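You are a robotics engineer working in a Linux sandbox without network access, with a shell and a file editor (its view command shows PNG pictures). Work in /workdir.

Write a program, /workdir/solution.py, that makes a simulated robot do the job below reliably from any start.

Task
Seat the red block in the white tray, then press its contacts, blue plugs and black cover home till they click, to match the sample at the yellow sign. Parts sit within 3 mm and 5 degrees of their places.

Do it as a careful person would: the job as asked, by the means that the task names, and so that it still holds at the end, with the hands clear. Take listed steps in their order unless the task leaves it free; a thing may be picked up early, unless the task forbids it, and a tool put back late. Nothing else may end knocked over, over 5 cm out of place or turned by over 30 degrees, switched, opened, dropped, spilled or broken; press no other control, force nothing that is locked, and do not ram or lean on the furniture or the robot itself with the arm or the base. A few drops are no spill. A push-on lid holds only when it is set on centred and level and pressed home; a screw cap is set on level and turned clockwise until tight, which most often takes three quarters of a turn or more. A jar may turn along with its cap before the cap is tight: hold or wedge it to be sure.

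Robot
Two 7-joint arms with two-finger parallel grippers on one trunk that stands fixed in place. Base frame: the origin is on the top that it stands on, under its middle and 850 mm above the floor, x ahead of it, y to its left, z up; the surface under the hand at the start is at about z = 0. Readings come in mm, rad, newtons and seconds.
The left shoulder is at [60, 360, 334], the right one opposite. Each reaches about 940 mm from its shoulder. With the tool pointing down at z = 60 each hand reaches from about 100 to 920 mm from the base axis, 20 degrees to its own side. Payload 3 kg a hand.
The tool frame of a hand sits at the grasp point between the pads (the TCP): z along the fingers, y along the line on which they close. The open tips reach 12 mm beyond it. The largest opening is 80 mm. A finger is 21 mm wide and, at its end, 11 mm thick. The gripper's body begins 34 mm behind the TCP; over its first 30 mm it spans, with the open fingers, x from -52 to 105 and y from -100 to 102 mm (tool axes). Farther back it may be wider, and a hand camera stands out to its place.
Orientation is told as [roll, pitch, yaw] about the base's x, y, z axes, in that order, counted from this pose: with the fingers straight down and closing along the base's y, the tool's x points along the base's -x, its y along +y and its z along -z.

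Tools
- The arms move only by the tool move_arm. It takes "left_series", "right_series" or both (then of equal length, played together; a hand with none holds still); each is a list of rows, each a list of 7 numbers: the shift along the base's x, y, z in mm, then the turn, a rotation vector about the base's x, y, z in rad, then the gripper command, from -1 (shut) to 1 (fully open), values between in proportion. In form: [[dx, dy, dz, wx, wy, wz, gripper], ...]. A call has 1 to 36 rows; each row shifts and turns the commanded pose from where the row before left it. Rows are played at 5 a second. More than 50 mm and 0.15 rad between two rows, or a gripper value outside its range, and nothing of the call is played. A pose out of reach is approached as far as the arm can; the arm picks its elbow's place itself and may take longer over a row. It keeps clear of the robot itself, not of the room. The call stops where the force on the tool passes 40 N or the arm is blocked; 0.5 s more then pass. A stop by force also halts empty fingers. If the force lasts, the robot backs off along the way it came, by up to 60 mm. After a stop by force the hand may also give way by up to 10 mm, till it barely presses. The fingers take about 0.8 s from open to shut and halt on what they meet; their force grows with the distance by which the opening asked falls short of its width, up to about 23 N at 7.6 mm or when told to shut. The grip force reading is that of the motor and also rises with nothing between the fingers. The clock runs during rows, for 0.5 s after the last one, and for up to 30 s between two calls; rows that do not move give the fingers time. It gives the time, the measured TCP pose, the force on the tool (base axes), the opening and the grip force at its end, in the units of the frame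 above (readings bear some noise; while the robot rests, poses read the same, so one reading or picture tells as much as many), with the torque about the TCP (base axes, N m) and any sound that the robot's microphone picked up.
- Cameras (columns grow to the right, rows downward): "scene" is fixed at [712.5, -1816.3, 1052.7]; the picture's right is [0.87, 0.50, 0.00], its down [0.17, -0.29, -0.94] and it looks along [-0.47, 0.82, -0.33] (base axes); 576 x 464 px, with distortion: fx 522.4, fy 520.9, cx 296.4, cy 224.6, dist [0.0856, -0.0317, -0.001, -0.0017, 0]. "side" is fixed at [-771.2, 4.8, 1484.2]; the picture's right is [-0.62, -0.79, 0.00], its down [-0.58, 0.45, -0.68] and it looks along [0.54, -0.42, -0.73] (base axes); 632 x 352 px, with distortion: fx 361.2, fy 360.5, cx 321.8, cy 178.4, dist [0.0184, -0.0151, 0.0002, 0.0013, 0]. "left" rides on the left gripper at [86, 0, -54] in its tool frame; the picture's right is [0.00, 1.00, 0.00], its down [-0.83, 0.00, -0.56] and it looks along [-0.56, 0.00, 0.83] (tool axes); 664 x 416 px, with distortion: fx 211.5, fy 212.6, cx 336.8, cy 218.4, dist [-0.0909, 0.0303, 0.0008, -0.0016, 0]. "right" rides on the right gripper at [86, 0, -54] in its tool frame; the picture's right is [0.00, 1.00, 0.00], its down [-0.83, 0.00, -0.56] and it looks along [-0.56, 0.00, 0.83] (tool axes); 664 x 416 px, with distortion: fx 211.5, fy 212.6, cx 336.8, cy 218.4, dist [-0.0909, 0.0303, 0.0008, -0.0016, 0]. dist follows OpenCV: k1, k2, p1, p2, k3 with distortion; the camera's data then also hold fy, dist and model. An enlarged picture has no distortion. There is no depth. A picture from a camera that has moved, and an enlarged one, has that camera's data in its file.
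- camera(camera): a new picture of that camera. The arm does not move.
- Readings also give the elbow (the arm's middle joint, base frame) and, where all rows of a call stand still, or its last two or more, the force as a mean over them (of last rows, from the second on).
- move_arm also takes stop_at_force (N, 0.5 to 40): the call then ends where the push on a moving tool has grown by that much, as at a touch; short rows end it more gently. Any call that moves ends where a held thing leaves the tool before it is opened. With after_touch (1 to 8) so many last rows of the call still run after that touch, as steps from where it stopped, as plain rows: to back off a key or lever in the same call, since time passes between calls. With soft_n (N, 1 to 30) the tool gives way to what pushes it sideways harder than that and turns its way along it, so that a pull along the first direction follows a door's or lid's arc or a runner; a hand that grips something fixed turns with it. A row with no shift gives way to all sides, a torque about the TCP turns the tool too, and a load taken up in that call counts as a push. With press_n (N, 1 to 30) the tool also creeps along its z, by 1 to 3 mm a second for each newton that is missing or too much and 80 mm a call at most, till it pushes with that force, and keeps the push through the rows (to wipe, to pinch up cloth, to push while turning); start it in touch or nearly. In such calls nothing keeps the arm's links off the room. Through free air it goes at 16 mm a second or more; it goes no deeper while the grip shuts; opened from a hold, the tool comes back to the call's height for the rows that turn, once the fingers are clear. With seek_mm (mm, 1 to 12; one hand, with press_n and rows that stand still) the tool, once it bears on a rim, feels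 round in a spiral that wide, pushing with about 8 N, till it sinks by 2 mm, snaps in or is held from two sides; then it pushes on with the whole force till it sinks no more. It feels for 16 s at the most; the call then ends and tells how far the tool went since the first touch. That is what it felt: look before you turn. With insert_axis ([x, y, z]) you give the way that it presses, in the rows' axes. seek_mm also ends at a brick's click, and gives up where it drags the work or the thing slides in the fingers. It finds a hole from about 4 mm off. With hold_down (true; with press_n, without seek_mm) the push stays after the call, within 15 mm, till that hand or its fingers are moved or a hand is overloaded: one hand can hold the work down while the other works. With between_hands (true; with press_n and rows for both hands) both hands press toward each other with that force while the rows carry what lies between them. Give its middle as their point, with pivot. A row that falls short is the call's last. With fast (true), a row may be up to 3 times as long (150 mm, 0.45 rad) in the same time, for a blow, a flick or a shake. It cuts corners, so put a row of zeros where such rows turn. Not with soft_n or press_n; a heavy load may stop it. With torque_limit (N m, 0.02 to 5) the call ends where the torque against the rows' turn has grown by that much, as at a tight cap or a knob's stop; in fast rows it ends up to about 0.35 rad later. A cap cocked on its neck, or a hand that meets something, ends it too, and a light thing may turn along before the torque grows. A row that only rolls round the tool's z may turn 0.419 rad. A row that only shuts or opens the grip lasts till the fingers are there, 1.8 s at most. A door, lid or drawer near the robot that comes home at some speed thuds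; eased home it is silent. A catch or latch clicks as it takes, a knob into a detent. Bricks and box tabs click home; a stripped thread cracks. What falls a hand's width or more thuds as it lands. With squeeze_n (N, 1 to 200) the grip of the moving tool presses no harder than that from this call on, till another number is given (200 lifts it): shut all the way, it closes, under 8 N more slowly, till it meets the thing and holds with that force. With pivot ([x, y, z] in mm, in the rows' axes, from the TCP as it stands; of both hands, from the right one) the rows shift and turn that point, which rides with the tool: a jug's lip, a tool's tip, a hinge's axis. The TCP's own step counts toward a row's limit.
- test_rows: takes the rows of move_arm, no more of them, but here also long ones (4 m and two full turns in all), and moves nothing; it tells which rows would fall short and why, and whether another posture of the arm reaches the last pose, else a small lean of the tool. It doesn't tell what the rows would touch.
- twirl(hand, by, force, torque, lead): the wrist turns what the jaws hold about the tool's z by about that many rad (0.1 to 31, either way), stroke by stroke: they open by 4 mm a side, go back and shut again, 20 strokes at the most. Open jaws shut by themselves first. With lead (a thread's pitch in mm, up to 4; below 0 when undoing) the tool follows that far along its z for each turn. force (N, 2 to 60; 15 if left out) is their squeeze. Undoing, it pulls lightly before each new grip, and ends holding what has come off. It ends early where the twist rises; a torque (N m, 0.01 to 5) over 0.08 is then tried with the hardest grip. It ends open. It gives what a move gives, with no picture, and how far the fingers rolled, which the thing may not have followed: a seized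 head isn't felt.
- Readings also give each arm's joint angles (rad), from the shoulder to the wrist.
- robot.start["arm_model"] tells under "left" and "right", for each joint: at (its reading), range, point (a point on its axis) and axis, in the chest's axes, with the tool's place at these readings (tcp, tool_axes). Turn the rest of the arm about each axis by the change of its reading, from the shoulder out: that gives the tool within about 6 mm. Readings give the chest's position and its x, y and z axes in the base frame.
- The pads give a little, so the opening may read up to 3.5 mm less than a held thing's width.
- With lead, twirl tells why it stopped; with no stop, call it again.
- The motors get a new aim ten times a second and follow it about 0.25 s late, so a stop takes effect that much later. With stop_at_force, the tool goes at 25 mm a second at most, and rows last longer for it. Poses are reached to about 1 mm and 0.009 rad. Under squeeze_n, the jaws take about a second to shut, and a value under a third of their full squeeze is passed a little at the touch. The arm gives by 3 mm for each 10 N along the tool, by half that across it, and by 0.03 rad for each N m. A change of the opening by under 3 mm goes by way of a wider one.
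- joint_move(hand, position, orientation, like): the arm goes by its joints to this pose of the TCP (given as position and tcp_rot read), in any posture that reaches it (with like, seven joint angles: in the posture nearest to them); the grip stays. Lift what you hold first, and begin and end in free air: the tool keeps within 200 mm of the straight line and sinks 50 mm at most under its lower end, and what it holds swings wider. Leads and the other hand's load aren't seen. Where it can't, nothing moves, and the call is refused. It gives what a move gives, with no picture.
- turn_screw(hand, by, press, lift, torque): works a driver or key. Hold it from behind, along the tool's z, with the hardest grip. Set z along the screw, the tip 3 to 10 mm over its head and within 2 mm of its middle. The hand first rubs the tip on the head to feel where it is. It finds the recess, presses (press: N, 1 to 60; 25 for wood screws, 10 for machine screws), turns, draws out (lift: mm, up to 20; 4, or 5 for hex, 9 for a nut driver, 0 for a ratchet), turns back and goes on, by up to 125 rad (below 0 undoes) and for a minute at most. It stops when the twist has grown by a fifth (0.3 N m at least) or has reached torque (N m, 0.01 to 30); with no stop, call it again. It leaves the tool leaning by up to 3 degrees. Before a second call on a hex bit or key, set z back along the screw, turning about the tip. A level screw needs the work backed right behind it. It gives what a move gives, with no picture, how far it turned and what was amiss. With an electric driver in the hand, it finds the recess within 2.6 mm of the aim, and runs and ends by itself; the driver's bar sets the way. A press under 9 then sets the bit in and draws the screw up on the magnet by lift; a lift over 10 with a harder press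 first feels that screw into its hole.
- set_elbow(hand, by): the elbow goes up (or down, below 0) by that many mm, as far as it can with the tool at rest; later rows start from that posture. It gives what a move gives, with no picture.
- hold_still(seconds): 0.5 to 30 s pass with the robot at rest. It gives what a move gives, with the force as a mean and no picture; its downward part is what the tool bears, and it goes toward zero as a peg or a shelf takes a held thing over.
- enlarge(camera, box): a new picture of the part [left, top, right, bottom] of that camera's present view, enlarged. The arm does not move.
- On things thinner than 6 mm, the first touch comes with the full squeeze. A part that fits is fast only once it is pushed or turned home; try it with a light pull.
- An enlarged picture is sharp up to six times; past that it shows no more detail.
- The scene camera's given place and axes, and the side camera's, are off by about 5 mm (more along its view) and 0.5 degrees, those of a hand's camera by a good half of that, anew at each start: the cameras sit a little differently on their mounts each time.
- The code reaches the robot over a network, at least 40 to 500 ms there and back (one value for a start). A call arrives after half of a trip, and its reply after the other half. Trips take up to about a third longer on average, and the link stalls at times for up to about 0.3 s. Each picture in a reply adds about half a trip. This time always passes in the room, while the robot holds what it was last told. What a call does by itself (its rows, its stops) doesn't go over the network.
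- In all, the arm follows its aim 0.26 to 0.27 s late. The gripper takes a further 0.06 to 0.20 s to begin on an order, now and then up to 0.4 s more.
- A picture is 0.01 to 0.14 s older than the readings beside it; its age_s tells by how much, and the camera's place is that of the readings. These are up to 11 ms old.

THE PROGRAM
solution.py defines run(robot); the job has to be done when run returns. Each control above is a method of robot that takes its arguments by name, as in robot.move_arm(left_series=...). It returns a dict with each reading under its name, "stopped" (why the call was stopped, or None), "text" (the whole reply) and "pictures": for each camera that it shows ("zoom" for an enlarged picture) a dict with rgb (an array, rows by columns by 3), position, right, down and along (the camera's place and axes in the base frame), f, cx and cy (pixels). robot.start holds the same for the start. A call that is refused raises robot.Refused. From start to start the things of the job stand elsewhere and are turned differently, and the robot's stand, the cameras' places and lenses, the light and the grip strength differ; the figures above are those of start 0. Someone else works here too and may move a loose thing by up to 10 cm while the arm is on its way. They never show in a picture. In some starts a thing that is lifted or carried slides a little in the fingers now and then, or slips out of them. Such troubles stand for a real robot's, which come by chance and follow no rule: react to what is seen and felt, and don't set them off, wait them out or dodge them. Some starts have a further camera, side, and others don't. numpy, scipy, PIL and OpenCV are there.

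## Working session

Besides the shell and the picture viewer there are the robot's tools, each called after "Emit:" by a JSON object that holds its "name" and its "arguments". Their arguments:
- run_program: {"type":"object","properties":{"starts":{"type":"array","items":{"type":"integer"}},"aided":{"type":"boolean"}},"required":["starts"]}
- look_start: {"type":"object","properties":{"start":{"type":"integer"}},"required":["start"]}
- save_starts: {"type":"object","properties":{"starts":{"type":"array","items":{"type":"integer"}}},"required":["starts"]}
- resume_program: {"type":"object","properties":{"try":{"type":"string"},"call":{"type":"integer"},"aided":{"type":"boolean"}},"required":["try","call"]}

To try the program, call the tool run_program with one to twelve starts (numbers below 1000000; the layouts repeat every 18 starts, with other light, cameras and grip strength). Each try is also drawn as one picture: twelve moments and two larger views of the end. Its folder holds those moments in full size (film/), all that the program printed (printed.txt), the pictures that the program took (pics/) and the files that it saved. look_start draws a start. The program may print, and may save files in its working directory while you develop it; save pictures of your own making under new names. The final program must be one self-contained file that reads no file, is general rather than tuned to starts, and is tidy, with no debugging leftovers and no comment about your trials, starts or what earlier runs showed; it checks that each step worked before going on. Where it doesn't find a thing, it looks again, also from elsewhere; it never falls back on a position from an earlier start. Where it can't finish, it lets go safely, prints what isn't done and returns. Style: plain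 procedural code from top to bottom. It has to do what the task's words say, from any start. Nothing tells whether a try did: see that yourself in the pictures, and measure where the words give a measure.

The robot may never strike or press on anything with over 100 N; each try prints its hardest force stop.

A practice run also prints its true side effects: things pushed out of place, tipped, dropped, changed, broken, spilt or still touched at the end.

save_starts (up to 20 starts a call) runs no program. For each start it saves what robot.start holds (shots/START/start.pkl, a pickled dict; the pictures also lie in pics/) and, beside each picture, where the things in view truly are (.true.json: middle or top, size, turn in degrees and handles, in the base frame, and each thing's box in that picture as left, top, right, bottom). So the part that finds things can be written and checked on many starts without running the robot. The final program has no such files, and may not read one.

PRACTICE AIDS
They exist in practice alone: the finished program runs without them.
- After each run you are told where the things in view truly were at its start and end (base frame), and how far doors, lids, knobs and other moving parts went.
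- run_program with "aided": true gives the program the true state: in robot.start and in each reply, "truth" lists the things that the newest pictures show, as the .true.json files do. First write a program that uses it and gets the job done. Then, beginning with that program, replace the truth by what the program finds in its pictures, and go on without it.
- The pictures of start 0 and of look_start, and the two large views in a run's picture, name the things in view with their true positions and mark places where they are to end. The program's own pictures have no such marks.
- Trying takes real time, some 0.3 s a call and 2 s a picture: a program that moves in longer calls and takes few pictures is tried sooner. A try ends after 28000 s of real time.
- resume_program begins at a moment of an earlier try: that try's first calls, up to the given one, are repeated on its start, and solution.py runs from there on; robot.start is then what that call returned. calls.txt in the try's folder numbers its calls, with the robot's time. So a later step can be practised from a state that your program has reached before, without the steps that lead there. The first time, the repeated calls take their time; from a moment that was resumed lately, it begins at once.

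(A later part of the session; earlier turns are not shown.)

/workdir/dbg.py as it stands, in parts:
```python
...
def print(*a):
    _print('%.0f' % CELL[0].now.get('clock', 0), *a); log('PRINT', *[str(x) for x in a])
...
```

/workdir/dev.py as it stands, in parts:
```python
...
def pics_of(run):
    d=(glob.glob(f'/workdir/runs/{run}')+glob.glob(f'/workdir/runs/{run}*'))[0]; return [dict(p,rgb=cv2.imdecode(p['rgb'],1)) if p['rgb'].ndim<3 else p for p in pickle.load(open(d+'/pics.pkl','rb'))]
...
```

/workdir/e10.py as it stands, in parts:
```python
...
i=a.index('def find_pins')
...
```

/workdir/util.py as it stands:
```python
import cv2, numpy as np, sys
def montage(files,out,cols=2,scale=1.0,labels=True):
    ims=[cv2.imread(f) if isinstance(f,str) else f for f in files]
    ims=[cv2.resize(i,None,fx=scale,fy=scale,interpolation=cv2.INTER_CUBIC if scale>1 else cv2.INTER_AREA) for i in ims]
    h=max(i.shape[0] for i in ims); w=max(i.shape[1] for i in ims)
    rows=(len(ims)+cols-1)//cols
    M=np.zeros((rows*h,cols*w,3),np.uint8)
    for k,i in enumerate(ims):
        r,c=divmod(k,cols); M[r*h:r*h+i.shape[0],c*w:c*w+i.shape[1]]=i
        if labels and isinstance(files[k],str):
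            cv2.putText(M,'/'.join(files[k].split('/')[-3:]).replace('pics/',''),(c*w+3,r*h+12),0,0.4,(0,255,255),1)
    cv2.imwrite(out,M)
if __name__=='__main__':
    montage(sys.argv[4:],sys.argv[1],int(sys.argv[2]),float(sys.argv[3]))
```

```bash
cd /workdir && cat src/e_look.py
```

```text
# ---------------------------------------------------------------- looking

def camera_pose(picture):
    axes = np.stack([picture["right"], picture["down"], picture["along"]], axis=1)
    return np.array(picture["position"], float), Rotation.from_matrix(axes).as_matrix()


def note_mount(cell, hand, picture):
    """Adds a picture's pose to the running mean of where the camera sits on the tool."""
    cell.photos[hand] += 1
    mount = compose(inverse(tool_pose(cell, hand)), camera_pose(picture))
    cell.mount[hand] = blend(cell.mount.get(hand, mount), mount, 1 / cell.photos[hand])


def photograph(cell, hand, points):
    """An enlarged picture of the part of the hand camera's view that holds these points."""
    lens = cell.robot.start["pictures"][hand]
    rays = local(compose(tool_pose(cell, hand), cell.mount[hand]), points)
    rays = (rays[:, :2] / np.maximum(rays[:, 2:], 1.0)).clip(-1.5, 1.5)
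    uv = rays * (1 + lens["dist"][0] * (rays ** 2).sum(1, keepdims=True).clip(0, 1)) * lens["f"] + [lens["cx"], lens["cy"]]
    size = np.array(lens["rgb"].shape[1::-1])
    low, high = np.clip(uv.min(0), 0, size - 40), np.clip(uv.max(0), 40, size)
    shot = cell.robot.enlarge(camera=hand, box=[int(round(v)) for v in (*low, *high)])["pictures"]["zoom"]
    note_mount(cell, hand, shot)
    given, rgb = camera_pose(shot), shot["rgb"].astype(np.float32)
    tool = compose(given, inverse(cell.mount[hand]))
    screens = finger_boxes(tool, cell.now[hand + "_width"]) + palm_boxes(tool)[:1]
    sharpness = shot["f"] / np.linalg.norm(np.mean(points, axis=0) - given[0])
    return {"rgb": rgb, "edges": edge_field(rgb, max(1.1, 0.6 * sharpness)), "f": shot["f"],
            "centre": np.array([shot["cx"], shot["cy"]]), "given": given, "tool": tool, "screens": screens,
            "load": [(body[0], body[1] + 2.0) for body in load_boxes(cell, hand, tool)],
            "pose": compose(given, cell.correction.get(hand, ORIGIN))}


def around(pose, x, y, low, high):
    return corners(box(pose, (-x, -y, low), (x, y, high)))


def view_pose(cell, hand, target, yaw, pitch, distance):
    """The tool pose from which the camera has the target in the middle of its free view."""
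    tool = tool_at(np.zeros(3), yaw, pitch)
    eye = compose(tool, cell.mount[hand])
    return shifted(tool, target - eye[0] - distance * unit(eye[1] @ [0, -0.25, 1]))


def look_from(cell, hand, poses, points, count):
    """Pictures of these points from the first few of the poses that are clear, in reach and well apart."""
    pics = []
    for pose in poses:
        if len(pics) == count:
            break
        fresh = not near_any(place(pose, cell.mount[hand][0]), [pic["given"][0] for pic in pics], 85)
        if fresh and gap(hand_shape(cell, hand), pose, obstacles(cell)) > 20 and travel(cell, hand, pose):
            pics.append(photograph(cell, hand, points))
    return pics


def in_sight(cell, hand, tool, points):
    """Tells for each point whether the camera would see it, past the fingers and their load, with the tool at this pose."""
    eye = compose(tool, cell.mount[hand])
    x, y, z = local(eye, points).T
    screens = finger_boxes(tool, max(cell.opening[hand], cell.now[hand + "_width"])) + load_boxes(cell, hand, tool)
    hidden = blocked([(pose, half + 5) for pose, half in screens], eye[0], points)
    return (abs(x) < z) & (-0.8 * z < y) & (y < 0.5 * z) & ~hidden


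def close_views(cell, hand, spot):
    """Tool poses from which the camera sees this spot from close by, the handiest first."""
    tool, parts, views = tool_pose(cell, hand), boxes_of(cell.parts.items()), []
    yaw = heading(spot - SHOULDER[hand]) + EASY_YAW[hand] + to_polar(hand, tool)[5]
    for twist, pitch, back, side in itertools.product(
            range(-135, 181, 45), (0, -20, 20), (90, 30, 140), (60, -60, 0, 130, -130)):
        eye = spot + turn(yaw + twist) @ [-back, side, 175.0]
        pose = tool_at(np.zeros(3), yaw + twist, pitch)
        pose = shifted(pose, eye - place(pose, cell.mount[hand][0]))
        if in_sight(cell, hand, pose, spot + 20 * np.array([EX, EY, -EX, -EY])).all() and not blocked(parts, eye, spot):
            turning = abs(to_polar(hand, pose)[5] - to_polar(hand, tool)[5])
            views.append((turning / 90 + abs(pitch) / 15 + abs(np.hypot(back, side) - 110) / 25
                          + 3 * strain(hand, pose) ** 4 + np.linalg.norm(pose[0] - tool[0]) / 1000, pose))
    return [pose for _, pose in sorted(views, key=lambda view: view[0]) if strain(hand, pose) < 0.97]


def hands_for(cell, spot):
    """Both hands: first the one at work, unless its camera is unchecked or the other is much nearer to this spot."""
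    return sorted(SHOULDER, key=lambda hand: (hand not in cell.correction,
                                              np.linalg.norm(spot - SHOULDER[hand]) - 330 * (hand == cell.hand)))


def inspect(cell, spot, points):
    """Two close pictures of these points, from different sides."""
    for hand in hands_for(cell, spot):
        use_hand(cell, hand)
        pics = look_from(cell, hand, close_views(cell, hand, spot), points, 2)
        if len(pics) == 2:
            return pics
    return []


def views_of(cell, hand, target, angles):
    easy = heading(target - SHOULDER[hand]) + EASY_YAW[hand]
    return [view_pose(cell, hand, target, easy + yaw, pitch, distance) for yaw, pitch, distance in angles]


def mark_position(pic, pose, mark):
    """Where the picture shows the tray's yellow dot (mark 0) or the recess of one of its screws."""
    radius, step = (4.5, 0.15) if mark == 0 else (1.4, 0.15)
    grid = place(pose, ground_grid(TRAY_MARKS[mark], 2 * radius + 2.4, step, TRAY_MARKS[mark][2]))
    rgb = sample(pic["rgb"], project(pic, grid))
    signal = rgb[..., :2].mean(-1) - rgb[..., 2] if mark == 0 else -rgb.mean(-1)
    r = np.linalg.norm(ground_grid((0, 0), round(1.8 * radius / step) * step, step, 0.0), axis=-1)
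    disc, near = np.clip((radius - r) / 0.5 + 0.5, 0, 1), r < 1.6 * radius
    score = cv2.matchTemplate(signal, ((disc - disc[near].mean()) * near).astype(np.float32), cv2.TM_CCORR)
    top = np.maximum(score - (score.max() - 0.1 * np.ptp(score)), 0)
    i, j = np.array(ndimage.center_of_mass(top)) + len(r) // 2
    return project(pic, sample(grid.astype(np.float32), np.array([j, i])))


def calibrate(cell, hand):
    """Finds how the hand's camera really sits on its mount, from the empty tray's marks seen from several sides.

    Each further attempt looks from other sides.
    """
    use_hand(cell, hand)
    centre, aside = place(cell.parts["tray"], [0, 0, 24]), 12 * cell.checks[hand] * (-1) ** cell.checks[hand]
    cell.checks[hand] += 1
    angles = [(-100, 0, 200), (0, 30, 220), (100, 0, 190), (10, 0, 170), (-55, 10, 220), (55, 10, 220), (-20, 15, 260)]
    views = views_of(cell, hand, centre, np.add(angles, [aside, 0, 0]))
    seen = []
    for pic in look_from(cell, hand, views, around(cell.parts["tray"], 84, 56, 24, 24), 4):
        guesses = [pose for z in range(-12, 13, 6)
                   for _, pose in part_guesses([pic], "tray", flat_pose(*centre[:2], z, 0), 110, 2)]
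        tray = best_part([pic], "tray", guesses, (5, 5, 5, 1, 1, 5), ())
        if tray is not None:
            cell.parts["tray"] = flat_pose(*tray[0][:2], 0, heading(tray[1][:, 0]))
            shown = in_view(pic, place(tray, TRAY_MARKS))
            seen += [(pic, mark, mark_position(pic, tray, mark)) for mark in np.flatnonzero(shown)]

    def unpack(x):
        return (x[:3], Rotation.from_rotvec(x[3:6] / 1000).as_matrix()), flat_pose(*x[6:8], 0, x[8])

    def misses(x):
        correction, tray = unpack(x)
        marks = place(tray, TRAY_MARKS)
        errors = [(project(dict(pic, pose=compose(pic["given"], correction)), marks[mark]) - uv)
                  * np.linalg.norm(marks[mark] - pic["given"][0]) / pic["f"] for pic, mark, uv in seen]
        return np.r_[np.ravel(errors), x[:3] / 30, x[3:6] / 50]

    x = np.r_[np.zeros(6), cell.parts["tray"][0][:2], heading(cell.parts["tray"][1][:, 0])]
    for loss in ("soft_l1", "cauchy"):
        x = least_squares(misses, x, loss=loss, f_scale=0.2).x
    if (np.linalg.norm(misses(x)[:-6].reshape(-1, 2), axis=1) < 0.5).sum() < 10:
        raise Trouble("the tray's marks were not seen well enough to check the camera")
    cell.correction[hand], cell.parts["tray"] = unpack(x)


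def note_part(cell, name, pose):
    cell.parts[name] = pose
    if name == "block" and cell.joined:
        cell.parts["tray"] = shifted(pose, -POCKET_FLOOR * EZ)


def find_parts(cell, pics, names, centre, half):
    for name in names:
        pair = ("tray", "block") if cell.joined and name == "block" else (name,)
        others = [part for part in cell.parts.items() if part[0] not in pair]
        pose = find_part(pics, name, centre, half, boxes_of(others), POCKET_FLOOR * (len(pair) - 1))
        if pose is not None:
            note_part(cell, name, pose)


def get_bearings(cell):
    """Finds the tray, the sample and the block from high above the table, and checks the right camera."""
    rest(cell, "left")
    move(cell, "right", at_height(cell.aimed["right"], 300.0))
    cell.parts.clear()
    wanted = ("tray", "sample", "block")
    spots = [(400, -50, 45), (450, -300, 0), (400, 150, 45), (550, -50, 20), (330, -100, 90)]
    for x, y, yaw in np.roll(spots, cell.checks["right"], axis=0):
        spot = flat_pose(x, y, 0, yaw)
        view = view_pose(cell, "right", spot[0], yaw, 14, 480)
        for pic in look_from(cell, "right", [view], around(spot, 260, 470, 0, 0), 1):
            find_parts(cell, [pic], ["tray"], spot[0], 430)
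            if "tray" in cell.parts:
                find_parts(cell, [pic], ["sample", "block"], spot[0], 430)
        if all(name in cell.parts for name in wanted):
            cell.area = work_area(cell)
            cell.outskirts = outskirts(cell)
            return calibrate(cell, "right")
    raise Trouble("not found: " + ", ".join(name for name in wanted if name not in cell.parts))


def overlook(cell, area, half, height, count):
    """Pictures of a patch of the table from places round it; each call uses other places."""
    cell.surveys += 1
    hand, poses = cell.hand, []
    area = min((area, compose(area, flat_pose(0, 0, 0, 180))),
               key=lambda frame: abs(to_polar(hand, tool_at(frame[0], heading(frame[1][:, 0])))[5]))
    for angle in 47.0 * cell.surveys + np.array([0, 180, 90, 270, 45, 225, 135, 315]):
        offset = turn(angle) @ EX * [0.25, 0.45, 0] * height + height * EZ
        tool = tool_at(np.zeros(3), heading(area[1][:, 0]), 19 + np.degrees(np.arctan2(offset[0], height)))
        poses.append(shifted(tool, place(area, offset) - place(tool, cell.mount[hand][0])))
    pics = look_from(cell, hand, poses, around(area, *half, 0, 40), count)
    return pics if len(pics) > 1 else []


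def in_bounds(cell, spot):
    """Whether a spot lies in the work area, where a hand can get at it."""
    return (spot[0] > 60 and distance_to(cell.outskirts, spot) > 30 and distance_to(trunk_boxes(), spot) > 45
            and distance_to(sign_boxes(cell.parts["sample"]), spot) > 15)


def visits(pin, spots):
    return sum(np.linalg.norm(middle(*pin[:2]) - spot) < 10 for spot in spots)


def note_pins(cell, pics, centre, half, count, least):
    """Replaces what is known of the loose pins in this square by what the pictures show."""
    known = [pose for kind, pose, _ in cell.pins if np.abs(middle(kind, pose) - centre)[:2].max() < half]
    found = [pin for pin in find_pins(pics, centre, half, cell.parts, seated_pins(cell), count, known)
             if in_bounds(cell, middle(*pin[:2])) and pin[2] > (SURE if visits(pin, cell.in_vain) else least)]
    fresh = [middle(*pin[:2]) for pin in found]
    cell.pins = found + [pin for pin in cell.pins if np.abs(middle(*pin[:2]) - centre)[:2].max() > half - 12
                         and not near_any(middle(*pin[:2]), fresh, 10)]


def near_any(point, others, distance):
    return any(np.linalg.norm(point - other) < distance for other in others)


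def work_area(cell):
    """A frame in the middle of the table's used part, with y along the row of parts and x away from the robot."""
    row = cell.parts["sample"][0] - cell.parts["block"][0]
    centre, across = cell.parts["block"][0] + 0.45 * row, unit(np.cross(row, EZ))
    across *= np.sign(across @ centre)
    return flat_pose(*(centre - 40 * across)[:2], 0, heading(across))


def outskirts(cell):
    """Boxes that stand for whatever else may be on the table round the work area."""
    low, high = sorted(local(cell.area, cell.parts[name][0])[1] for name in ("block", "sample"))
    return [box(cell.area, (x0, y0, -50), (x1, y1, 150)) for x0, x1, y0, y1 in (
        (-900, -280, -900, 900), (280, 900, -900, 900), (-280, 280, -900, low - 140), (-280, 280, high + 140, 900))]


def missing_parts(cell):
    held = [load.name for load in cell.load.values()]
    return [name for name in ("block", "cover") if name not in cell.parts and name not in held]


def survey(cell):
    """Looks for the parts and pins anew, over the whole work area at once."""
    use_hand(cell, "right")
    pics = overlook(cell, cell.area, (210, 330), 390, 4)
    if pics:
        held = [load.name for load in cell.load.values()] + ["sample"] + ["tray"] * cell.joined
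        find_parts(cell, pics, [name for name in SIZE if name not in held], cell.area[0], 360)
        note_pins(cell, pics, cell.area[0], 290, 24, 0.1)


def search_patch(cell, spot):
    """Looks more closely round one spot, also for parts that do not lie flat."""
    use_hand(cell, hands_for(cell, spot)[0])
    pics = overlook(cell, (spot * [1, 1, 0], cell.area[1]), (130, 150), 290, 3)
    if pics:
        find_parts(cell, pics, missing_parts(cell), spot, 190)
        for name in missing_parts(cell):
            pose = find_propped_part(pics, name, spot, cell.parts["sample"])
            if pose is not None:
                cell.parts[name] = pose
        note_pins(cell, pics, spot, 135, 14, 0.15)


def search(cell):
    """Looks where something was lost; else over the whole work area, at once or patch by patch in turn."""
    if cell.lost is not None:
        spot, cell.lost = cell.lost, None
        return search_patch(cell, spot)
    cell.searches += 1
    if cell.searches > 9:
        raise Trouble("it was not found")
    if cell.searches % 3:
        survey(cell)
    else:
        for x, y in ((-120, 230), (-120, 0), (-120, -230), (120, -230), (120, 0), (120, 230)):
            search_patch(cell, place(cell.area, [x, y, 0]))


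def read_sample(cell):
    """Notes the kind of pin in each hole of the sample."""
    pose = cell.parts["sample"]
    target, front = place(pose, [0, 0, 50]), heading(pose[1][:, 1])
    for hand in ("right", "left"):
        use_hand(cell, hand)
        poses = [view_pose(cell, hand, target, front + yaw, pitch, 220) for yaw, pitch in (
            (180, 34), (100, 0), (-100, 0), (60, 0), (-60, 0), (0, 0), (140, 20), (-140, 20))]
        pics = look_from(cell, hand, poses, around(pose, 78, 48, 24, 66), 2)
        pose = find_part(pics, "sample", target, 90) if pics else None
        if pose is not None:
            cell.parts["sample"] = pose
            cell.pattern = [pin_kind(pics, compose(pose, (hole + 4.5 * EZ, np.eye(3))), sign_boxes(pose)) for hole in HOLES]
            return
        pose = cell.parts["sample"]
    raise Trouble("the sample could not be read")
```

```bash
cd /workdir && for d in runs/038*; do echo $d; grep -E "grasp|closed|held|PRINT|lower" $d/trace.txt | cut -c1-200 | head -40; done; cat src/b_vision.py | sed -n 1,140p
```

```text
runs/038_start5004
 121.2  grasp block <563.2 -59.8 -0.2|-141.7 -0.0 0.0> [right,<563.3 -59.8 27.3|38.3 0.0 -10.0>] 68
 125.8  closed <0.6 -0.0 27.7|180.0 -0.4 0.0> 51.30
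 135.2  held <0.6 -0.0 27.7|180.0 -0.4 0.0>
 142.8  lower 0.29
 144.9  lower 6.19
 146.3  lower 6.19
 146.3  held <0.6 -0.0 27.7|180.0 -0.4 0.0>
 152.9  lower -0.91
 154.9  lower 4.49
 156.3  lower 4.49
 156.3  held <0.6 -0.0 27.7|180.0 -0.4 0.0>
 162.8  lower -0.41
 164.8  lower 6.99
 166.3  lower 7.19
 166.3  held <-1.3 2.3 28.6|-179.5 0.2 6.9>
 167.7  lower -0.27
 170.1  lower 0.63
 191.6  grasp cover <305.9 227.1 -0.8|124.5 0.0 0.0> [right,<305.9 227.1 21.2|124.5 0.0 10.0>] 68
 196.1  closed <-0.6 -0.0 22.1|0.0 -0.4 0.0> 49.70
 201.2  held <-0.6 -0.0 22.1|0.0 -0.4 0.0>
 205.5  lower -0.05
 208.6  lower 0.95
 216.8  lower 0.94
 226.8 PRINT Done.
runs/038_start620
 126.1  grasp block <594.5 -56.5 -0.3|-81.7 0.0 -0.0> [right,<594.5 -56.5 27.2|98.3 -0.0 -10.0>] 68
 130.8  closed <-0.2 -0.0 27.7|180.0 -0.0 0.0> 51.20
 139.3  held <-0.2 -0.0 27.7|180.0 -0.0 0.0>
 147.3  lower 0.46
 149.4  lower 5.96
 150.9  lower 6.06
 150.9  held <-0.2 -0.0 27.7|180.0 -0.0 0.0>
 158.0  lower -0.14
 160.2  lower 4.86
 161.7  lower 4.76
 161.7  held <-2.4 1.8 28.9|-179.3 1.3 6.4>
 194.4  grasp cover <350.5 222.8 -0.7|122.3 -0.0 0.0> [right,<363.3 202.5 21.3|122.3 -0.0 10.0>] 68
 199.2  closed <-24.6 0.0 20.9|0.0 -0.6 0.0> 49.80
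 204.1  held <-24.7 -2.1 21.0|-0.0 0.6 5.0>
 210.0  lower -0.04
 213.2  lower 1.56
 222.4  lower 0.52
 235.2 PRINT Done.
runs/038_start621
 121.0  grasp block <570.9 -36.3 -0.3|-135.8 -0.0 -0.0> [right,<570.9 -36.3 27.2|44.2 0.0 -10.0>] 68
 125.4  closed <-0.7 0.0 26.7|180.0 0.0 -0.0> 50.90
 131.4  held <-2.2 2.5 28.1|-179.7 0.5 8.1>
 134.0  lower -0.54
 135.8  lower 8.16
 137.3  lower 7.96
 137.3  held <-0.8 3.3 27.1|-179.9 -0.2 9.9>
 138.7  lower 0.25
 140.9  lower 7.15
 142.8  lower 5.55
 142.8  held <0.7 3.2 27.2|-179.7 -4.7 9.4>
 144.2  lower -0.00
 146.4  lower 1.10
 171.1  grasp cover <382.7 217.8 -0.9|133.7 -0.0 0.0> [right,<382.7 217.8 21.1|133.7 -0.0 10.0>] 68
 175.9  closed <-2.0 0.0 20.3|-0.0 -0.3 0.0> 49.80
 182.3  held <-1.8 -1.8 20.6|0.0 0.2 5.4>
 188.3  lower 0.51
 191.7  lower -0.49
 200.2  lower 0.89
 212.3 PRINT Done.
runs/038_start628
 120.0  grasp block <598.8 -34.5 -0.2|-157.1 -0.0 0.0> [right,<598.8 -34.5 27.3|22.9 0.0 10.0>] 68
 124.1  closed <1.8 0.0 28.0|180.0 -0.0 -0.0> 51.00
 133.6  held <1.4 -0.3 32.8|179.9 0.0 -1.5>
 135.9  lower 0.23
 137.9  lower 4.73
 139.3  lower 4.53
 139.3  held <3.0 -0.1 32.7|179.7 -4.4 -1.0>
 140.7  lower 0.13
 142.4  lower 9.63
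 143.8  lower 9.63
 143.8  held <3.0 -0.2 32.6|179.8 -4.1 -1.1>
 145.0  lower -0.70
 147.3  lower 0.90
 170.9  grasp cover <340.7 227.0 -0.1|130.7 0.0 0.0> [right,<356.4 208.8 21.9|130.7 0.0 10.0>] 68
 175.3  closed <-24.3 0.0 22.7|0.0 -0.4 0.0> 49.80
 179.2 PRINT cover: it slipped out of the fingers
 218.5 PRINT cover: there was no room to take it
 232.6 PRINT cover: there was no room to take it
 247.7 PRINT cover: there was no room to take it
 259.8 PRINT cover: there was no room to take it
 273.2 PRINT cover: there was no room to take it
 288.5 PRINT cover: there was no room to take it
 303.7 PRINT cover: there was no room to take it
 319.8 PRINT cover: there was no room to take it
 332.4 PRINT cover: there was no room to take it
 345.1 PRINT cover: there was no room to take it
 360.9 PRINT cover: there was no room to take it
 378.9 PRINT Not done: cover
# ---------------------------------------------------------------- pictures

def project(pic, points):
    q = local(pic["pose"], points)
    return q[..., :2] / np.maximum(q[..., 2:], 1.0) * pic["f"] + pic["centre"]


def sample(image, uv):
    flat = uv.reshape(-1, 2).astype(np.float32)
    padded = np.zeros((len(flat) // 1024 + 1, 1024, 2), np.float32)
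    padded.reshape(-1, 2)[:len(flat)] = flat
    values = cv2.remap(image, padded, None, cv2.INTER_LINEAR, borderMode=cv2.BORDER_REPLICATE)
    return values.reshape(-1, image.shape[2])[:len(flat)].reshape(uv.shape[:-1] + image.shape[2:])


def in_view(pic, points, screens=()):
    uv = project(pic, points)
    inside = ((uv > 2) & (uv < np.array(pic["rgb"].shape[1::-1]) - 3)).all(-1)
    return inside & ~blocked(pic["screens"] + pic["load"] + list(screens), pic["pose"][0], points)


def colours(pics, points, screens=()):
    """The colours at these points, from all pictures that show them."""
    found = [sample(p["rgb"], project(p, points))[in_view(p, points, screens)] for p in pics]
    return np.concatenate(found)


def hue(rgb, name):
    r, g, b = np.moveaxis(rgb, -1, 0)
    lead = {"red": r - 2 * g + b - np.abs(g - b), "gold": np.minimum(r, 1.5 * g) - b, "blue": b - (r + g) / 2}[name]
    return lead / (rgb.max(-1) + 20.0)


def hue_at(pics, points, name, screens=()):
    rgb = colours(pics, points, screens)
    return float(np.median(hue(rgb, name))) if len(rgb) else 0.0


def edge_field(rgb, blur):
    """For each pixel, the strength and doubled direction of its edge, as a vector."""
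    smooth = cv2.GaussianBlur(np.log(rgb + 25.0), (0, 0), blur)
    gx, gy = (cv2.Sobel(smooth, cv2.CV_32F, a, 1 - a, scale=blur / 8) for a in (1, 0))
    xx, yy, xy = (gx * gx).mean(-1), (gy * gy).mean(-1), (gx * gy).mean(-1)
    floor = max(0.018 ** 2, 8 * float(np.median(xx + yy)))
    return np.dstack([(xx - yy) / (xx + yy + floor), 2 * xy / (xx + yy + floor)])


def support(pic, edges, screens=()):
    """How much of these edges the picture shows, and how much of them it could show."""
    points, tangents, weights = edges
    normal = unit((np.cross(tangents, points - pic["pose"][0]) @ pic["pose"][1])[..., :2])
    field = sample(pic["edges"], project(pic, points))
    match = field[..., 0] * (normal[..., 0] ** 2 - normal[..., 1] ** 2) + field[..., 1] * 2 * normal.prod(-1)
    weights = weights * in_view(pic, points, screens)
    return (match * weights).sum(-1), weights.sum(-1)


def quality(pics, model, pose, screens=()):
    shown, total = np.sum([support(p, model(pose, p["pose"][0]), screens) for p in pics], axis=0)
    return shown / (total + 5.0)


def fit(pics, model, pose, spread, reaches, screens=()):
    """Moves a pose till the model's edges lie on those in the pictures.

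    spread: how far it may be off along and about its own axes; reaches: the search width per round.
    """
    first = pose
    prior = np.diag(1 / np.r_[spread[:3], np.radians(spread[3:])] ** 2)
    for reach in reaches:
        rows, offsets, trust = [], [], []
        for pic in pics:
            eye = pic["pose"][0]
            points, tangents, weights = model(pose, eye)
            keep = (weights > 0) & in_view(pic, points, screens)
            if not keep.any():
                continue
            points, tangents, weights = points[keep], tangents[keep], weights[keep]
            pixel = np.linalg.norm(pose[0] - eye) / pic["f"]
            width = max(reach, 1.5 * pixel)
            steps = np.arange(-np.ceil(2 * width / pixel) - 2, np.ceil(2 * width / pixel) + 3) * pixel / 2
            normal = unit(np.cross(tangents, points - eye))
            line = points[:, None] + steps[:, None] * normal[:, None]
            profile = sum(sample(pic["rgb"], project(pic, line + k * pixel * tangents[:, None])) for k in (-1, 0, 1))
            slope = ndimage.gaussian_filter1d(np.log(profile / 3 + 25.0), 1.6, axis=1, order=1, mode="nearest")
            slope = np.linalg.norm(slope, axis=-1)
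            peak = (slope[:, 1:-1] >= slope[:, :-2]) & (slope[:, 1:-1] > slope[:, 2:])
            best = 1 + (np.sqrt(slope[:, 1:-1]) * peak * np.exp(-(steps[1:-1] / width) ** 2)).argmax(1)
            before, at, after = (slope[np.arange(len(best)), best + k] for k in (-1, 0, 1))
            offsets.append(steps[best] + np.clip((after - before) / (2 * at - before - after + 1e-9), -1, 1) * pixel / 4)
            trust.append(weights * peak.any(1) * at ** 2 / (at ** 2 + 0.015 ** 2) / (0.3 ** 2 + pixel ** 2))
            rows.append(np.hstack([normal @ pose[1], np.cross(points - pose[0], normal) @ pose[1]]))
        if not rows:
            break
        rows, offsets, trust = np.vstack(rows), np.concatenate(offsets), np.concatenate(trust)
        gone = np.r_[local(first, pose[0]), Rotation.from_matrix(first[1].T @ pose[1]).as_rotvec()]
        step = np.zeros(6)
        for scale in (1.0, 0.5, 0.3, 0.3):
            weight = trust / (1 + ((offsets - rows @ step) / (scale * reach)) ** 2)
            step = np.linalg.solve((rows.T * weight) @ rows + prior, (rows.T * weight) @ offsets - prior @ gone)
        pose = compose(pose, (step[:3], Rotation.from_rotvec(step[3:]).as_matrix()))
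    return pose


# ---------------------------------------------------------------- edge models

def polyline(vertices, z, weight=1.0):
    rows = []
    for a, b in zip(np.array(vertices[:-1], float), np.array(vertices[1:], float)):
        length = np.linalg.norm(b - a)
        for t in np.linspace(3, length - 3, int(length / 2.5)):
            rows.append([*(a + t * unit(b - a)), z, *unit(b - a), 0, weight])
    return rows


def rectangle(x, y, z, weight=1.0, key=0.0):
    return polyline([(-x + key, -y), (x, -y), (x, y), (-x, y), (-x, -y + key)] + [(-x + key, -y)] * (key > 0), z, weight)


def rings(centres, radius, z, weight=1.0):
    angles = np.linspace(0, 2 * np.pi, 16, endpoint=False)
    return [[c[0] + radius * np.cos(a), c[1] + radius * np.sin(a), z, -np.sin(a), np.cos(a), 0, weight]
            for c in centres for a in angles]


EDGES = {
    "tray": rectangle(70, 42, 23.5, 0.5) + rectangle(52.5, 25.5, 23, 1.0, 9.0) + rings([KEY_DOT["tray"]], 4.5, 24, 2.0),
    "sample": rectangle(55.3, 24.8, 49.8) + rings(HOLES, 5.0, 50, 0.5) + rings([KEY_DOT["tray"]], 4.5, 24, 2.0)
    + polyline([(-70, 42), (-70, -42), (70, -42), (70, 42)], 23.5, 0.5),
    "block": rectangle(51.7, 24.7, 23.6, 0.5, 9.0) + rings(HOLES, 5.0, 24) + rings(HOLES, 3.7, 22.7, 0.5)
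    + rings([KEY_DOT["block"]], 1.8, 24),
    "cover": rectangle(55.3, 24.8, 19.8) + rings(HOLES, 5.0, 20),
    "rack": rectangle(127.7, 14.7, 19.7, 0.5) + rings(RACK_HOLES, 4.2, 20),
}


def model_of(name):
    """A function that gives the edges of a thing at a pose, as seen from an eye."""
    if name in PIN_LENGTH:
        return lambda pose, eye: pin_outline(name, pose[0], pose[1][:, 2], eye)
```

```bash
cd /workdir && ls runs | wc -l; grep -H "slipped" runs/*/printed.txt | cut -c1-140; for d in $(grep -l "slipped" runs/*/printed.txt); do echo $d $(grep -E "Done|Not done" $d); done
```

```text
203
runs/010_start1/printed.txt:86 block: the block part slipped out of the fingers
runs/022_start206/printed.txt:409 cover: it slipped out of the fingers
runs/026_start288/printed.txt:97 block: it slipped out of the fingers
runs/026_start288/printed.txt:134 block: it slipped out of the fingers
runs/026_start288/printed.txt:249 moving the cover aside: it slipped out of the fingers
runs/026_start291/printed.txt:138 moving the cover aside: it slipped out of the fingers
runs/027_start371/printed.txt:141 moving the cover aside: it slipped out of the fingers
runs/030_start375/printed.txt:104 lift: it slipped out of the fingers
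runs/032_start371/printed.txt:150 silver pin 1: it slipped out of the fingers
runs/032_start403/printed.txt:125 moving the cover aside: it slipped out of the fingers
runs/033_start371/printed.txt:80 block: it slipped out of the fingers
runs/034_start1032/printed.txt:252 silver pin 6: it slipped out of the fingers
runs/036_start5004/printed.txt:149 block: it slipped out of the fingers
runs/038_start628/printed.txt:179 cover: it slipped out of the fingers
runs/010_start1/printed.txt
runs/022_start206/printed.txt 494 Done.
runs/026_start288/printed.txt 686 Done.
runs/026_start291/printed.txt 505 Done.
runs/027_start371/printed.txt 447 Not done: blue pin 5, cover
runs/030_start375/printed.txt
runs/032_start371/printed.txt 505 Done.
runs/032_start403/printed.txt 452 Done.
runs/033_start371/printed.txt 167 Done.
runs/034_start1032/printed.txt 491 Done.
runs/036_start5004/printed.txt 228 Done.
runs/038_start628/printed.txt 379 Not done: cover
```

```bash
cd /workdir && sed -n 140,270p src/b_vision.py; python3 ctx.py 038_start628 168 222 200
```

```text
        return lambda pose, eye: pin_outline(name, pose[0], pose[1][:, 2], eye)
    table = np.array(EDGES[name])
    return lambda pose, eye: (place(pose, table[:, :3]), table[:, 3:6] @ pose[1].T, table[:, 6])


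def pin_outline(kind, foot, axis, eye):
    """The edges of pins as seen from the eye; foot and axis may hold many pins at once."""
    radius, length = PIN_RADIUS[kind], PIN_LENGTH[kind]
    foot, axis = foot[..., None, :], axis[..., None, :]
    sight = unit(eye - foot - 22 * axis)
    cos = (sight * axis).sum(-1)
    sin = np.sqrt(np.maximum(1 - cos ** 2, 1e-4))
    side = unit(np.cross(axis, sight) + 1e-6)
    near, up = np.cross(side, axis), np.cross(sight, side)
    pieces = []
    for r, heights, beyond in ((radius, np.linspace(COLLAR_TOP + 2, length - radius, 5), -cos),
                               (SHANK_RADIUS, np.array([3.0, 6.0, 13.0]), cos)):
        h, s = np.tile(heights, 2), np.repeat([-1.0, 1.0], len(heights))
        clear = np.abs(h - (SHANK + COLLAR_TOP) / 2) * sin > 5 * beyond + 1.5 * sin
        pieces.append((foot + h[:, None] * axis + r * s[:, None] * side, axis, 1.5 * sin * clear))
    a = np.radians(np.arange(-75, 76, 25))[:, None]
    pieces.append((foot + (length - radius) * axis + radius * (np.cos(a) * up + np.sin(a) * side),
                   np.cos(a) * side - np.sin(a) * up, 0.8 * (cos > -0.6)))
    a = np.radians(np.arange(15, 360, 30))[:, None]
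    front, wide = np.cos(a[:, 0]) > 0, np.abs(np.sin(a[:, 0])) > 0.8
    for h, r, shown in ((COLLAR_TOP, COLLAR_RADIUS, front | wide & (cos > 0) | ~wide & (sin < 0.15)),
                        (SHANK, COLLAR_RADIUS, front & (sin > 0.4) | wide & (cos < 0)),
                        (0.3, TIP_RADIUS, 0.8 * (front & (sin > 0.35)))):
        tangent = np.cos(a) * side - np.sin(a) * near
        seen_length = np.linalg.norm(np.cross(tangent, sight), axis=-1)
        pieces.append((foot + h * axis + r * (np.cos(a) * near + np.sin(a) * side), tangent, shown * seen_length))
    return (np.concatenate([p for p, _, _ in pieces], -2),
            np.concatenate([np.broadcast_to(t, p.shape) for p, t, _ in pieces], -2),
            np.concatenate([np.broadcast_to(w, p.shape[:-1]) for p, _, w in pieces], -1))


# ---------------------------------------------------------------- finding things

def ground_grid(centre, half, step, z):
    x, y = np.meshgrid(*(centre[k] + np.arange(-half, half + step / 2, step) for k in (0, 1)))
    return np.dstack([x, y, np.full_like(x, z)])


def peaks(score, count, apart):
    top = (score == ndimage.maximum_filter(score, apart)) & (score > 0)
    order = np.argsort(-score[top])[:count]
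    return [tuple(index) for index in np.argwhere(top)[order]]


def part_guesses(pics, name, ground, half, count):
    """The likeliest poses of a part that lies on this plane, as (score, pose), from its top edges in a plan view."""
    table = np.array(EDGES[name])
    table = table[table[:, 2] > table[:, 2].max() - 1.2]
    plan = ground_grid((0, 0), half, 1.0, table[:, 2].max())
    grid, field, views = place(ground, plan), 0, 0
    for pic in pics:
        seen = in_view(pic, grid[::4, ::4]).repeat(4, 0).repeat(4, 1)[:len(grid), :len(grid)]
        edges = edge_field(sample(pic["rgb"], project(pic, grid)), 1.0)
        field, views = field + (edges[..., 0] + 1j * edges[..., 1]) * seen, views + seen
    field = ndimage.gaussian_filter(field / np.maximum(views, 1), 1.2)[::2, ::2]
    size = fft.next_fast_len(len(field) + SIZE[name][0] // 4 + 8)
    spectrum = fft.fft2(field.astype(np.complex64), (size, size))
    best, best_yaw = np.zeros(field.shape), np.zeros(field.shape)
    for yaw in np.arange(0, 180, 360 / SIZE[name][0]):
        cell = np.round(table[:, :3] @ turn(yaw).T / 2).astype(int)
        tangent = table[:, 3:6] @ turn(yaw).T
        stamp = np.zeros((size, size), np.complex64)
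        np.add.at(stamp, (cell[:, 1], cell[:, 0]), -table[:, 6] * (tangent[:, 0] + 1j * tangent[:, 1]) ** 2)
        score = fft.ifft2(spectrum * np.conj(fft.fft2(stamp))).real[:len(field), :len(field)]
        best_yaw[score > best] = yaw
        best = np.maximum(best, score)
    return [(best[i, j], compose(ground, flat_pose(*plan[2 * i, 2 * j, :2], 0, best_yaw[i, j])))
            for i, j in peaks(best, count, 9)]


def keyed(pics, name, pose):
    """Of a pose and its half turn, the one that has the yellow dot in its place, and how yellow that is."""
    ring = ground_grid(KEY_DOT[name], 1.0, 1.0, KEY_DOT[name][2]).reshape(-1, 3)
    options = [(pose[0], pose[1] @ turn(a)) for a in (0, 180)]
    yellow = [hue_at(pics, place(p, ring), "gold") for p in options]
    return options[int(np.argmax(yellow))], max(yellow)


def looks_like(pics, name, pose, screens):
    """Whether the colours at this pose are those of the part."""
    top = place(pose, [[x, 0, 50 if name == "sample" else SIZE[name][2]] for x in (-45, -25, 0, 25, 45)])
    if (hue_at(pics, top, "red", screens) > 0.2) != (name == "block"):
        return False
    return name not in ("tray", "sample") or keyed(pics, name, pose)[1] > 0.15


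def best_part(pics, name, guesses, spread, screens):
    """The pose that fits best after starting from these guesses, or None.

    The tray has to fit especially well, since the sample stands in one like it.
    """
    model, best, best_pose = model_of(name), 0.7 if name == "tray" else 0.4, None
    for pose in guesses:
        pose = fit(pics, model, pose, spread, (3, 2, 1), screens)
        if name in KEY_DOT:
            pose = keyed(pics, name, pose)[0]
        pose = fit(pics, model, pose, spread, (1.5, 1, 0.7), screens)
        score = quality(pics, model, pose, screens)
        if score > best and looks_like(pics, name, pose, screens):
            best, best_pose = score, pose
    return best_pose


def find_part(pics, name, centre, half, taken=(), z=0.0):
    """The pose of a part that lies flat within this square and outside the taken boxes, or None."""
    guesses = [pose for _, pose in part_guesses(pics, name, flat_pose(*centre[:2], z, 0), half, 10)
               if distance_to(taken, pose[0] + 5 * EZ) > 0]
    return best_part(pics, name, guesses, (5, 5, 0.5, 0.01, 0.01, 5), ())


def find_propped_part(pics, name, centre, sample_pose):
    """The pose of a part that lies on or leans against something near this place, or None."""
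    normals = [EZ] + [turn(a, lean) @ EZ for lean, step in ((15, 60), (30, 30), (45, 30)) for a in range(0, 360, step)]
    guesses = []
    for pic in pics[:2]:
        found = [guess for normal in normals for z in range(14, 90, 12) for guess in part_guesses(
            [pic], name, ([*centre[:2], z] - SIZE[name][2] * normal, swing(EZ, normal)), 100, 2)]
        found = [guess for guess in found if np.linalg.norm((guess[1][0] - sample_pose[0])[:2]) > 45]
        for _, pose in sorted(found, key=lambda guess: -guess[0])[:8]:
            pose = fit([pic], model_of(name), pose, (5, 5, 10, 10, 10, 5), (3, 2, 1.5, 1))
            sight = unit(pose[0] - pic["pose"][0])
            guesses.append(max((shifted(pose, d * sight) for d in np.arange(-12, 13, 1.5)),
                               key=lambda option: quality(pics, model_of(name), option)))
    return best_part(pics, name, guesses, (5, 5, 5, 8, 8, 5), ())
 170.9  play r 13 <361.0 212.3 61.4|130.7 0.0 10.1> err [ 0.8 0.2 -0.6] F [ 0.4 -0.2 0.2] w 67.80 e-23 [ 210. -126. 509.]
 170.9 grasp cover <340.7 227.0 -0.1|130.7 0.0 0.0> [right,<356.4 208.8 21.9|130.7 0.0 10.0>] 68
 173.7  play r 6 4.0 <356.9 208.9 22.5|130.7 0.0 10.1> err [0.6 0.2 0.6] F [0.1 0.3 0.2] w 67.80 e-25 [ 214. -120. 493.]
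 175.3  play r 1 <357.0 208.9 22.6|130.7 0.0 10.1> err [0.5 0.1 0.5] F [ 0.1 -0.7 0.2] w 49.80 e-25 [ 215. -118. 491.]
 175.3 closed <-24.3 0.0 22.7|0.0 -0.4 0.0> 49.80
 179.2 PRINT cover: it slipped out of the fingers
 179.2 == seat_cover real 312 cpu 65
 179.2 == search_patch [433.5 148.6 95.1] real 312 cpu 65
 181.0  play r 5 <361.7 272.0 211.2|54.6 18.0 0.0> err [-0.3 -1. -1. ] F [ 0.1 -0.8 0.5] w 0.00 e1 [184. -97. 485.]
 181.0  noway r <578.9 128.7 210.0|54.8 20.0 0.0> strain 1.05 n5 every row is in reach
 183.0  play r 4 <445.3 150.8 228.4|55.0 5.2 0.1> err [-0.7 0.2 -0.5] F [-0.3 0.6 0.8] w 0.00 e14 [ 172. -187. 587.]
 183.0  noway r <492.6 248.0 198.0|54.8 33.0 0.0> strain 1.39 n4 every row is in reach
 183.0  noway r <562.8 183.3 200.6|54.8 29.7 0.0> strain 1.32
 184.8  play r 3 <530.3 114.4 223.2|54.7 10.0 0.3> err [ 0. -0.5 0.7] F [ 0.9 -0.1 0.8] w 0.00 e19 [ 218. -175. 556.]
 184.8 find_part [pic25,pic26,pic27] cover None None
 184.8 propped [pic25,pic26,pic27] cover <386.5 180.7 -12.8|41.2 -0.1 3.4> 0.76
 184.8 find_pins [pic25,pic26,pic27] b[413.5 105.6 18.8  0.3]:0.76 g[460.7 164.4 20.4  0.6]:0.73 s[380.6 22.4 24.8  1.6]:0.64 s[558.5 119.7  1.  99. ]:0.21 s[334.6 66.6 25.1  1.2]:0.21 s[
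 216.7  play r 4 <441.1 152.8 131.0|68.3 0.0 -0.1> err [-0.5 -1.  0.6] F [-0.3 0. -0.3] w 0.00 e18 [ 182. -164. 565.]
 218.5  play r 3 <328.5 200.3 130.6|68.2 -0.1 -0.2> err [-1.7 2.  0.2] F [1. 0. 0.2] w 0.00 e9 [ 145. -160. 574.]
 218.5 best_part [pic28,pic29] cover <386.3 180.1 -12.7|41.4 -0.1 0.8> 0.80
 218.5 find_pins [pic28,pic29] s[423.5 223.4 10.7 90.4]:0.30 s[434.6 156.4 21.6  8.1]:0.25 s[366.5 146.5 12.3  4.5]:0.18 s[421.3 193.1 27.7  2.6]:0.16 s[336.9 177.5 21.6  1.1]:0.11
 218.5 == push_out cover <386.3 180.1 -12.7|41.4 -0.1 0.8> real 409 cpu 118
 218.5 PRINT cover: there was no room to take it
 218.5 == seat_cover real 410 cpu 119
```

```bash
cd /workdir && cat dev.py; cat test_rescue.py; python3 - <<'E'
exec(open('dev.py').read())
P=pics_of('038_start628')
import cv2
ims=[P[i]['rgb'] for i in (28,29)]
ims=[cv2.imdecode(i,1) if i.ndim<3 else i for i in ims]
print([i.shape for i in ims])
h=max(i.shape[0] for i in ims)
out=np.hstack([np.pad(i,((0,h-i.shape[0]),(0,0),(0,0))) for i in ims]).astype(np.uint8)
cv2.imwrite('/tmp/m.png', out[...,::-1])
E
```

```text
import numpy as np,cv2,pickle,time,glob,sys
src=''.join(open(f).read() for f in sorted(glob.glob('/workdir/src/*.py')))
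exec(compile(src,'src','exec'))
from util import montage
np.set_printoptions(precision=2,suppress=True,linewidth=200)
def pics_of(run):
    d=(glob.glob(f'/workdir/runs/{run}')+glob.glob(f'/workdir/runs/{run}*'))[0]; return [dict(p,rgb=cv2.imdecode(p['rgb'],1)) if p['rgb'].ndim<3 else p for p in pickle.load(open(d+'/pics.pkl','rb'))]
def ready(p):
    rgb=p['rgb'].astype(np.float32); return dict(p,rgb=rgb,edges=edge_field(rgb,max(1.1,0.6*p['sharp'])))
def draw(pic,edges,k=1,im=None,col=(0,255,0)):
    if im is None: im=cv2.resize(pic['rgb'].astype(np.uint8)[...,::-1],None,fx=k,fy=k,interpolation=cv2.INTER_CUBIC)
    P,T,w=edges; ok=(w>0)&in_view(dict(pic,load=[]),P)
    for u in project(pic,P[ok]): cv2.circle(im,tuple(((u+0.5)*k-0.5).round().astype(int)),1 if k>1 else 0,col,-1)
    return im
def show(ims,cols=2,scale=1.0):
    import os
    if os.path.exists('/tmp/m.png'): os.remove('/tmp/m.png')
    montage([np.ascontiguousarray(i['rgb'][...,::-1]).astype(np.uint8) if isinstance(i,dict) else i for i in ims],'/tmp/m.png',cols,scale)
if __name__=='__main__':
    P=pics_of(sys.argv[1]); show([P[int(i)] for i in sys.argv[2:]])

def truth(cell, word):
    t = cell.robot.camera(camera='scene').get('truth') or []
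    t += cell.robot.camera(camera=cell.hand).get('truth') or []
    return [(x['name'], x['centre'], x.get('yaw'), x.get('tilt', 0)) for x in t if word(x)][:1]
_pinches = pinches
def _run(robot):
    cell = SimpleNamespace(
        robot=robot, now={}, aimed={}, opening={hand: 80.0 for hand in SHOULDER}, hand="right", load={}, clicks=0,
        mount={}, photos={hand: 0 for hand in SHOULDER}, correction={},
        area=None, outskirts=[], parts={}, pins=[], pattern=[], lost=None, base_doubted=False,
        surveys=0, searches=0, tried=[], in_vain=[], grips=[], misses=0,
        seats=[], vacated=[], joined=False, seated={}, covered=False)
    note(cell, robot.start)
    for hand in SHOULDER:
        cell.aimed[hand] = tool_pose(cell, hand)
        note_mount(cell, hand, robot.start["pictures"][hand])
    get_bearings(cell); survey(cell)
    for name in ('cover', 'block'):
        print(name, 'before', truth(cell, lambda x: name in x['name']))
        attempt(cell, 'drag', push_out, name, cell.parts[name])
        print(name, 'expected', fmt(cell.parts[name]), truth(cell, lambda x: name in x['name']))
    for want in ():
        def pinches_(kind, pose):
            for cost, tool, opening in _pinches(kind, pose):
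                a = abs(wrap(heading(-tool[1][:, 0]) - heading(pose[1][:, 2]) - want))
                if min(a, 180 - a) < 3: yield cost, tool, opening
        globals()['pinches'] = pinches_
        lying = truth(cell, lambda x: x.get('tilt', 0) > 45 and x['centre'][2] < 15)
        if not lying: print('none lying'); break
        spot = np.array(lying[0][1])
        pics = inspect(cell, spot, around((spot, np.eye(3)), 42, 42, -spot[2], 46 - spot[2]))
        note_pins(cell, pics, spot, 40, 6, SURE)
        for kind, pose, q in list(cell.pins):
            if tilt(pose) > 45 and np.linalg.norm(middle(kind, pose) - spot) < 10:
                cell.pins.append(('silver', (spot * [1, 1, 0] + [0, 0, -40.0], np.eye(3)), 0.16))
                ok = attempt(cell, 'lift', lift_out, kind, pose)
                print(want, ok, 'from', lying, 'lost', cell.lost, 'w', cell.now[cell.hand + '_width'], truth(cell, lambda x: x.get('tilt', 0) > 45 and x['centre'][2] < 15))
                cell.pins.pop()
                break
        else: print('not seen', spot)Traceback (most recent call last):
  File "<stdin>", line 1, in <module>
  File "<string>", line 20, in <module>
IndexError: list index out of range
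```

View /tmp/m.png

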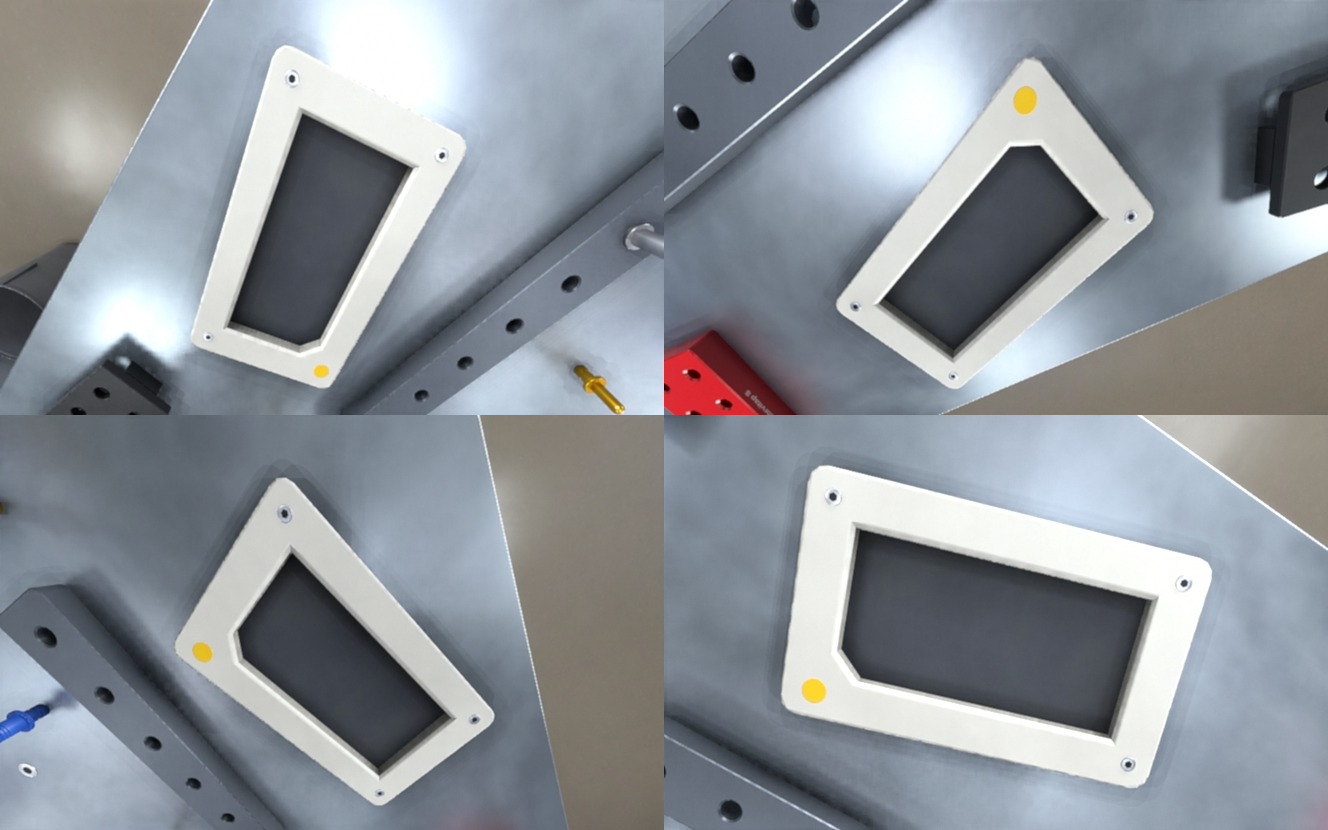

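```bash
cd /workdir && python3 dev.py 038_start628 25 26 28 29
```

```text
(no output)
```

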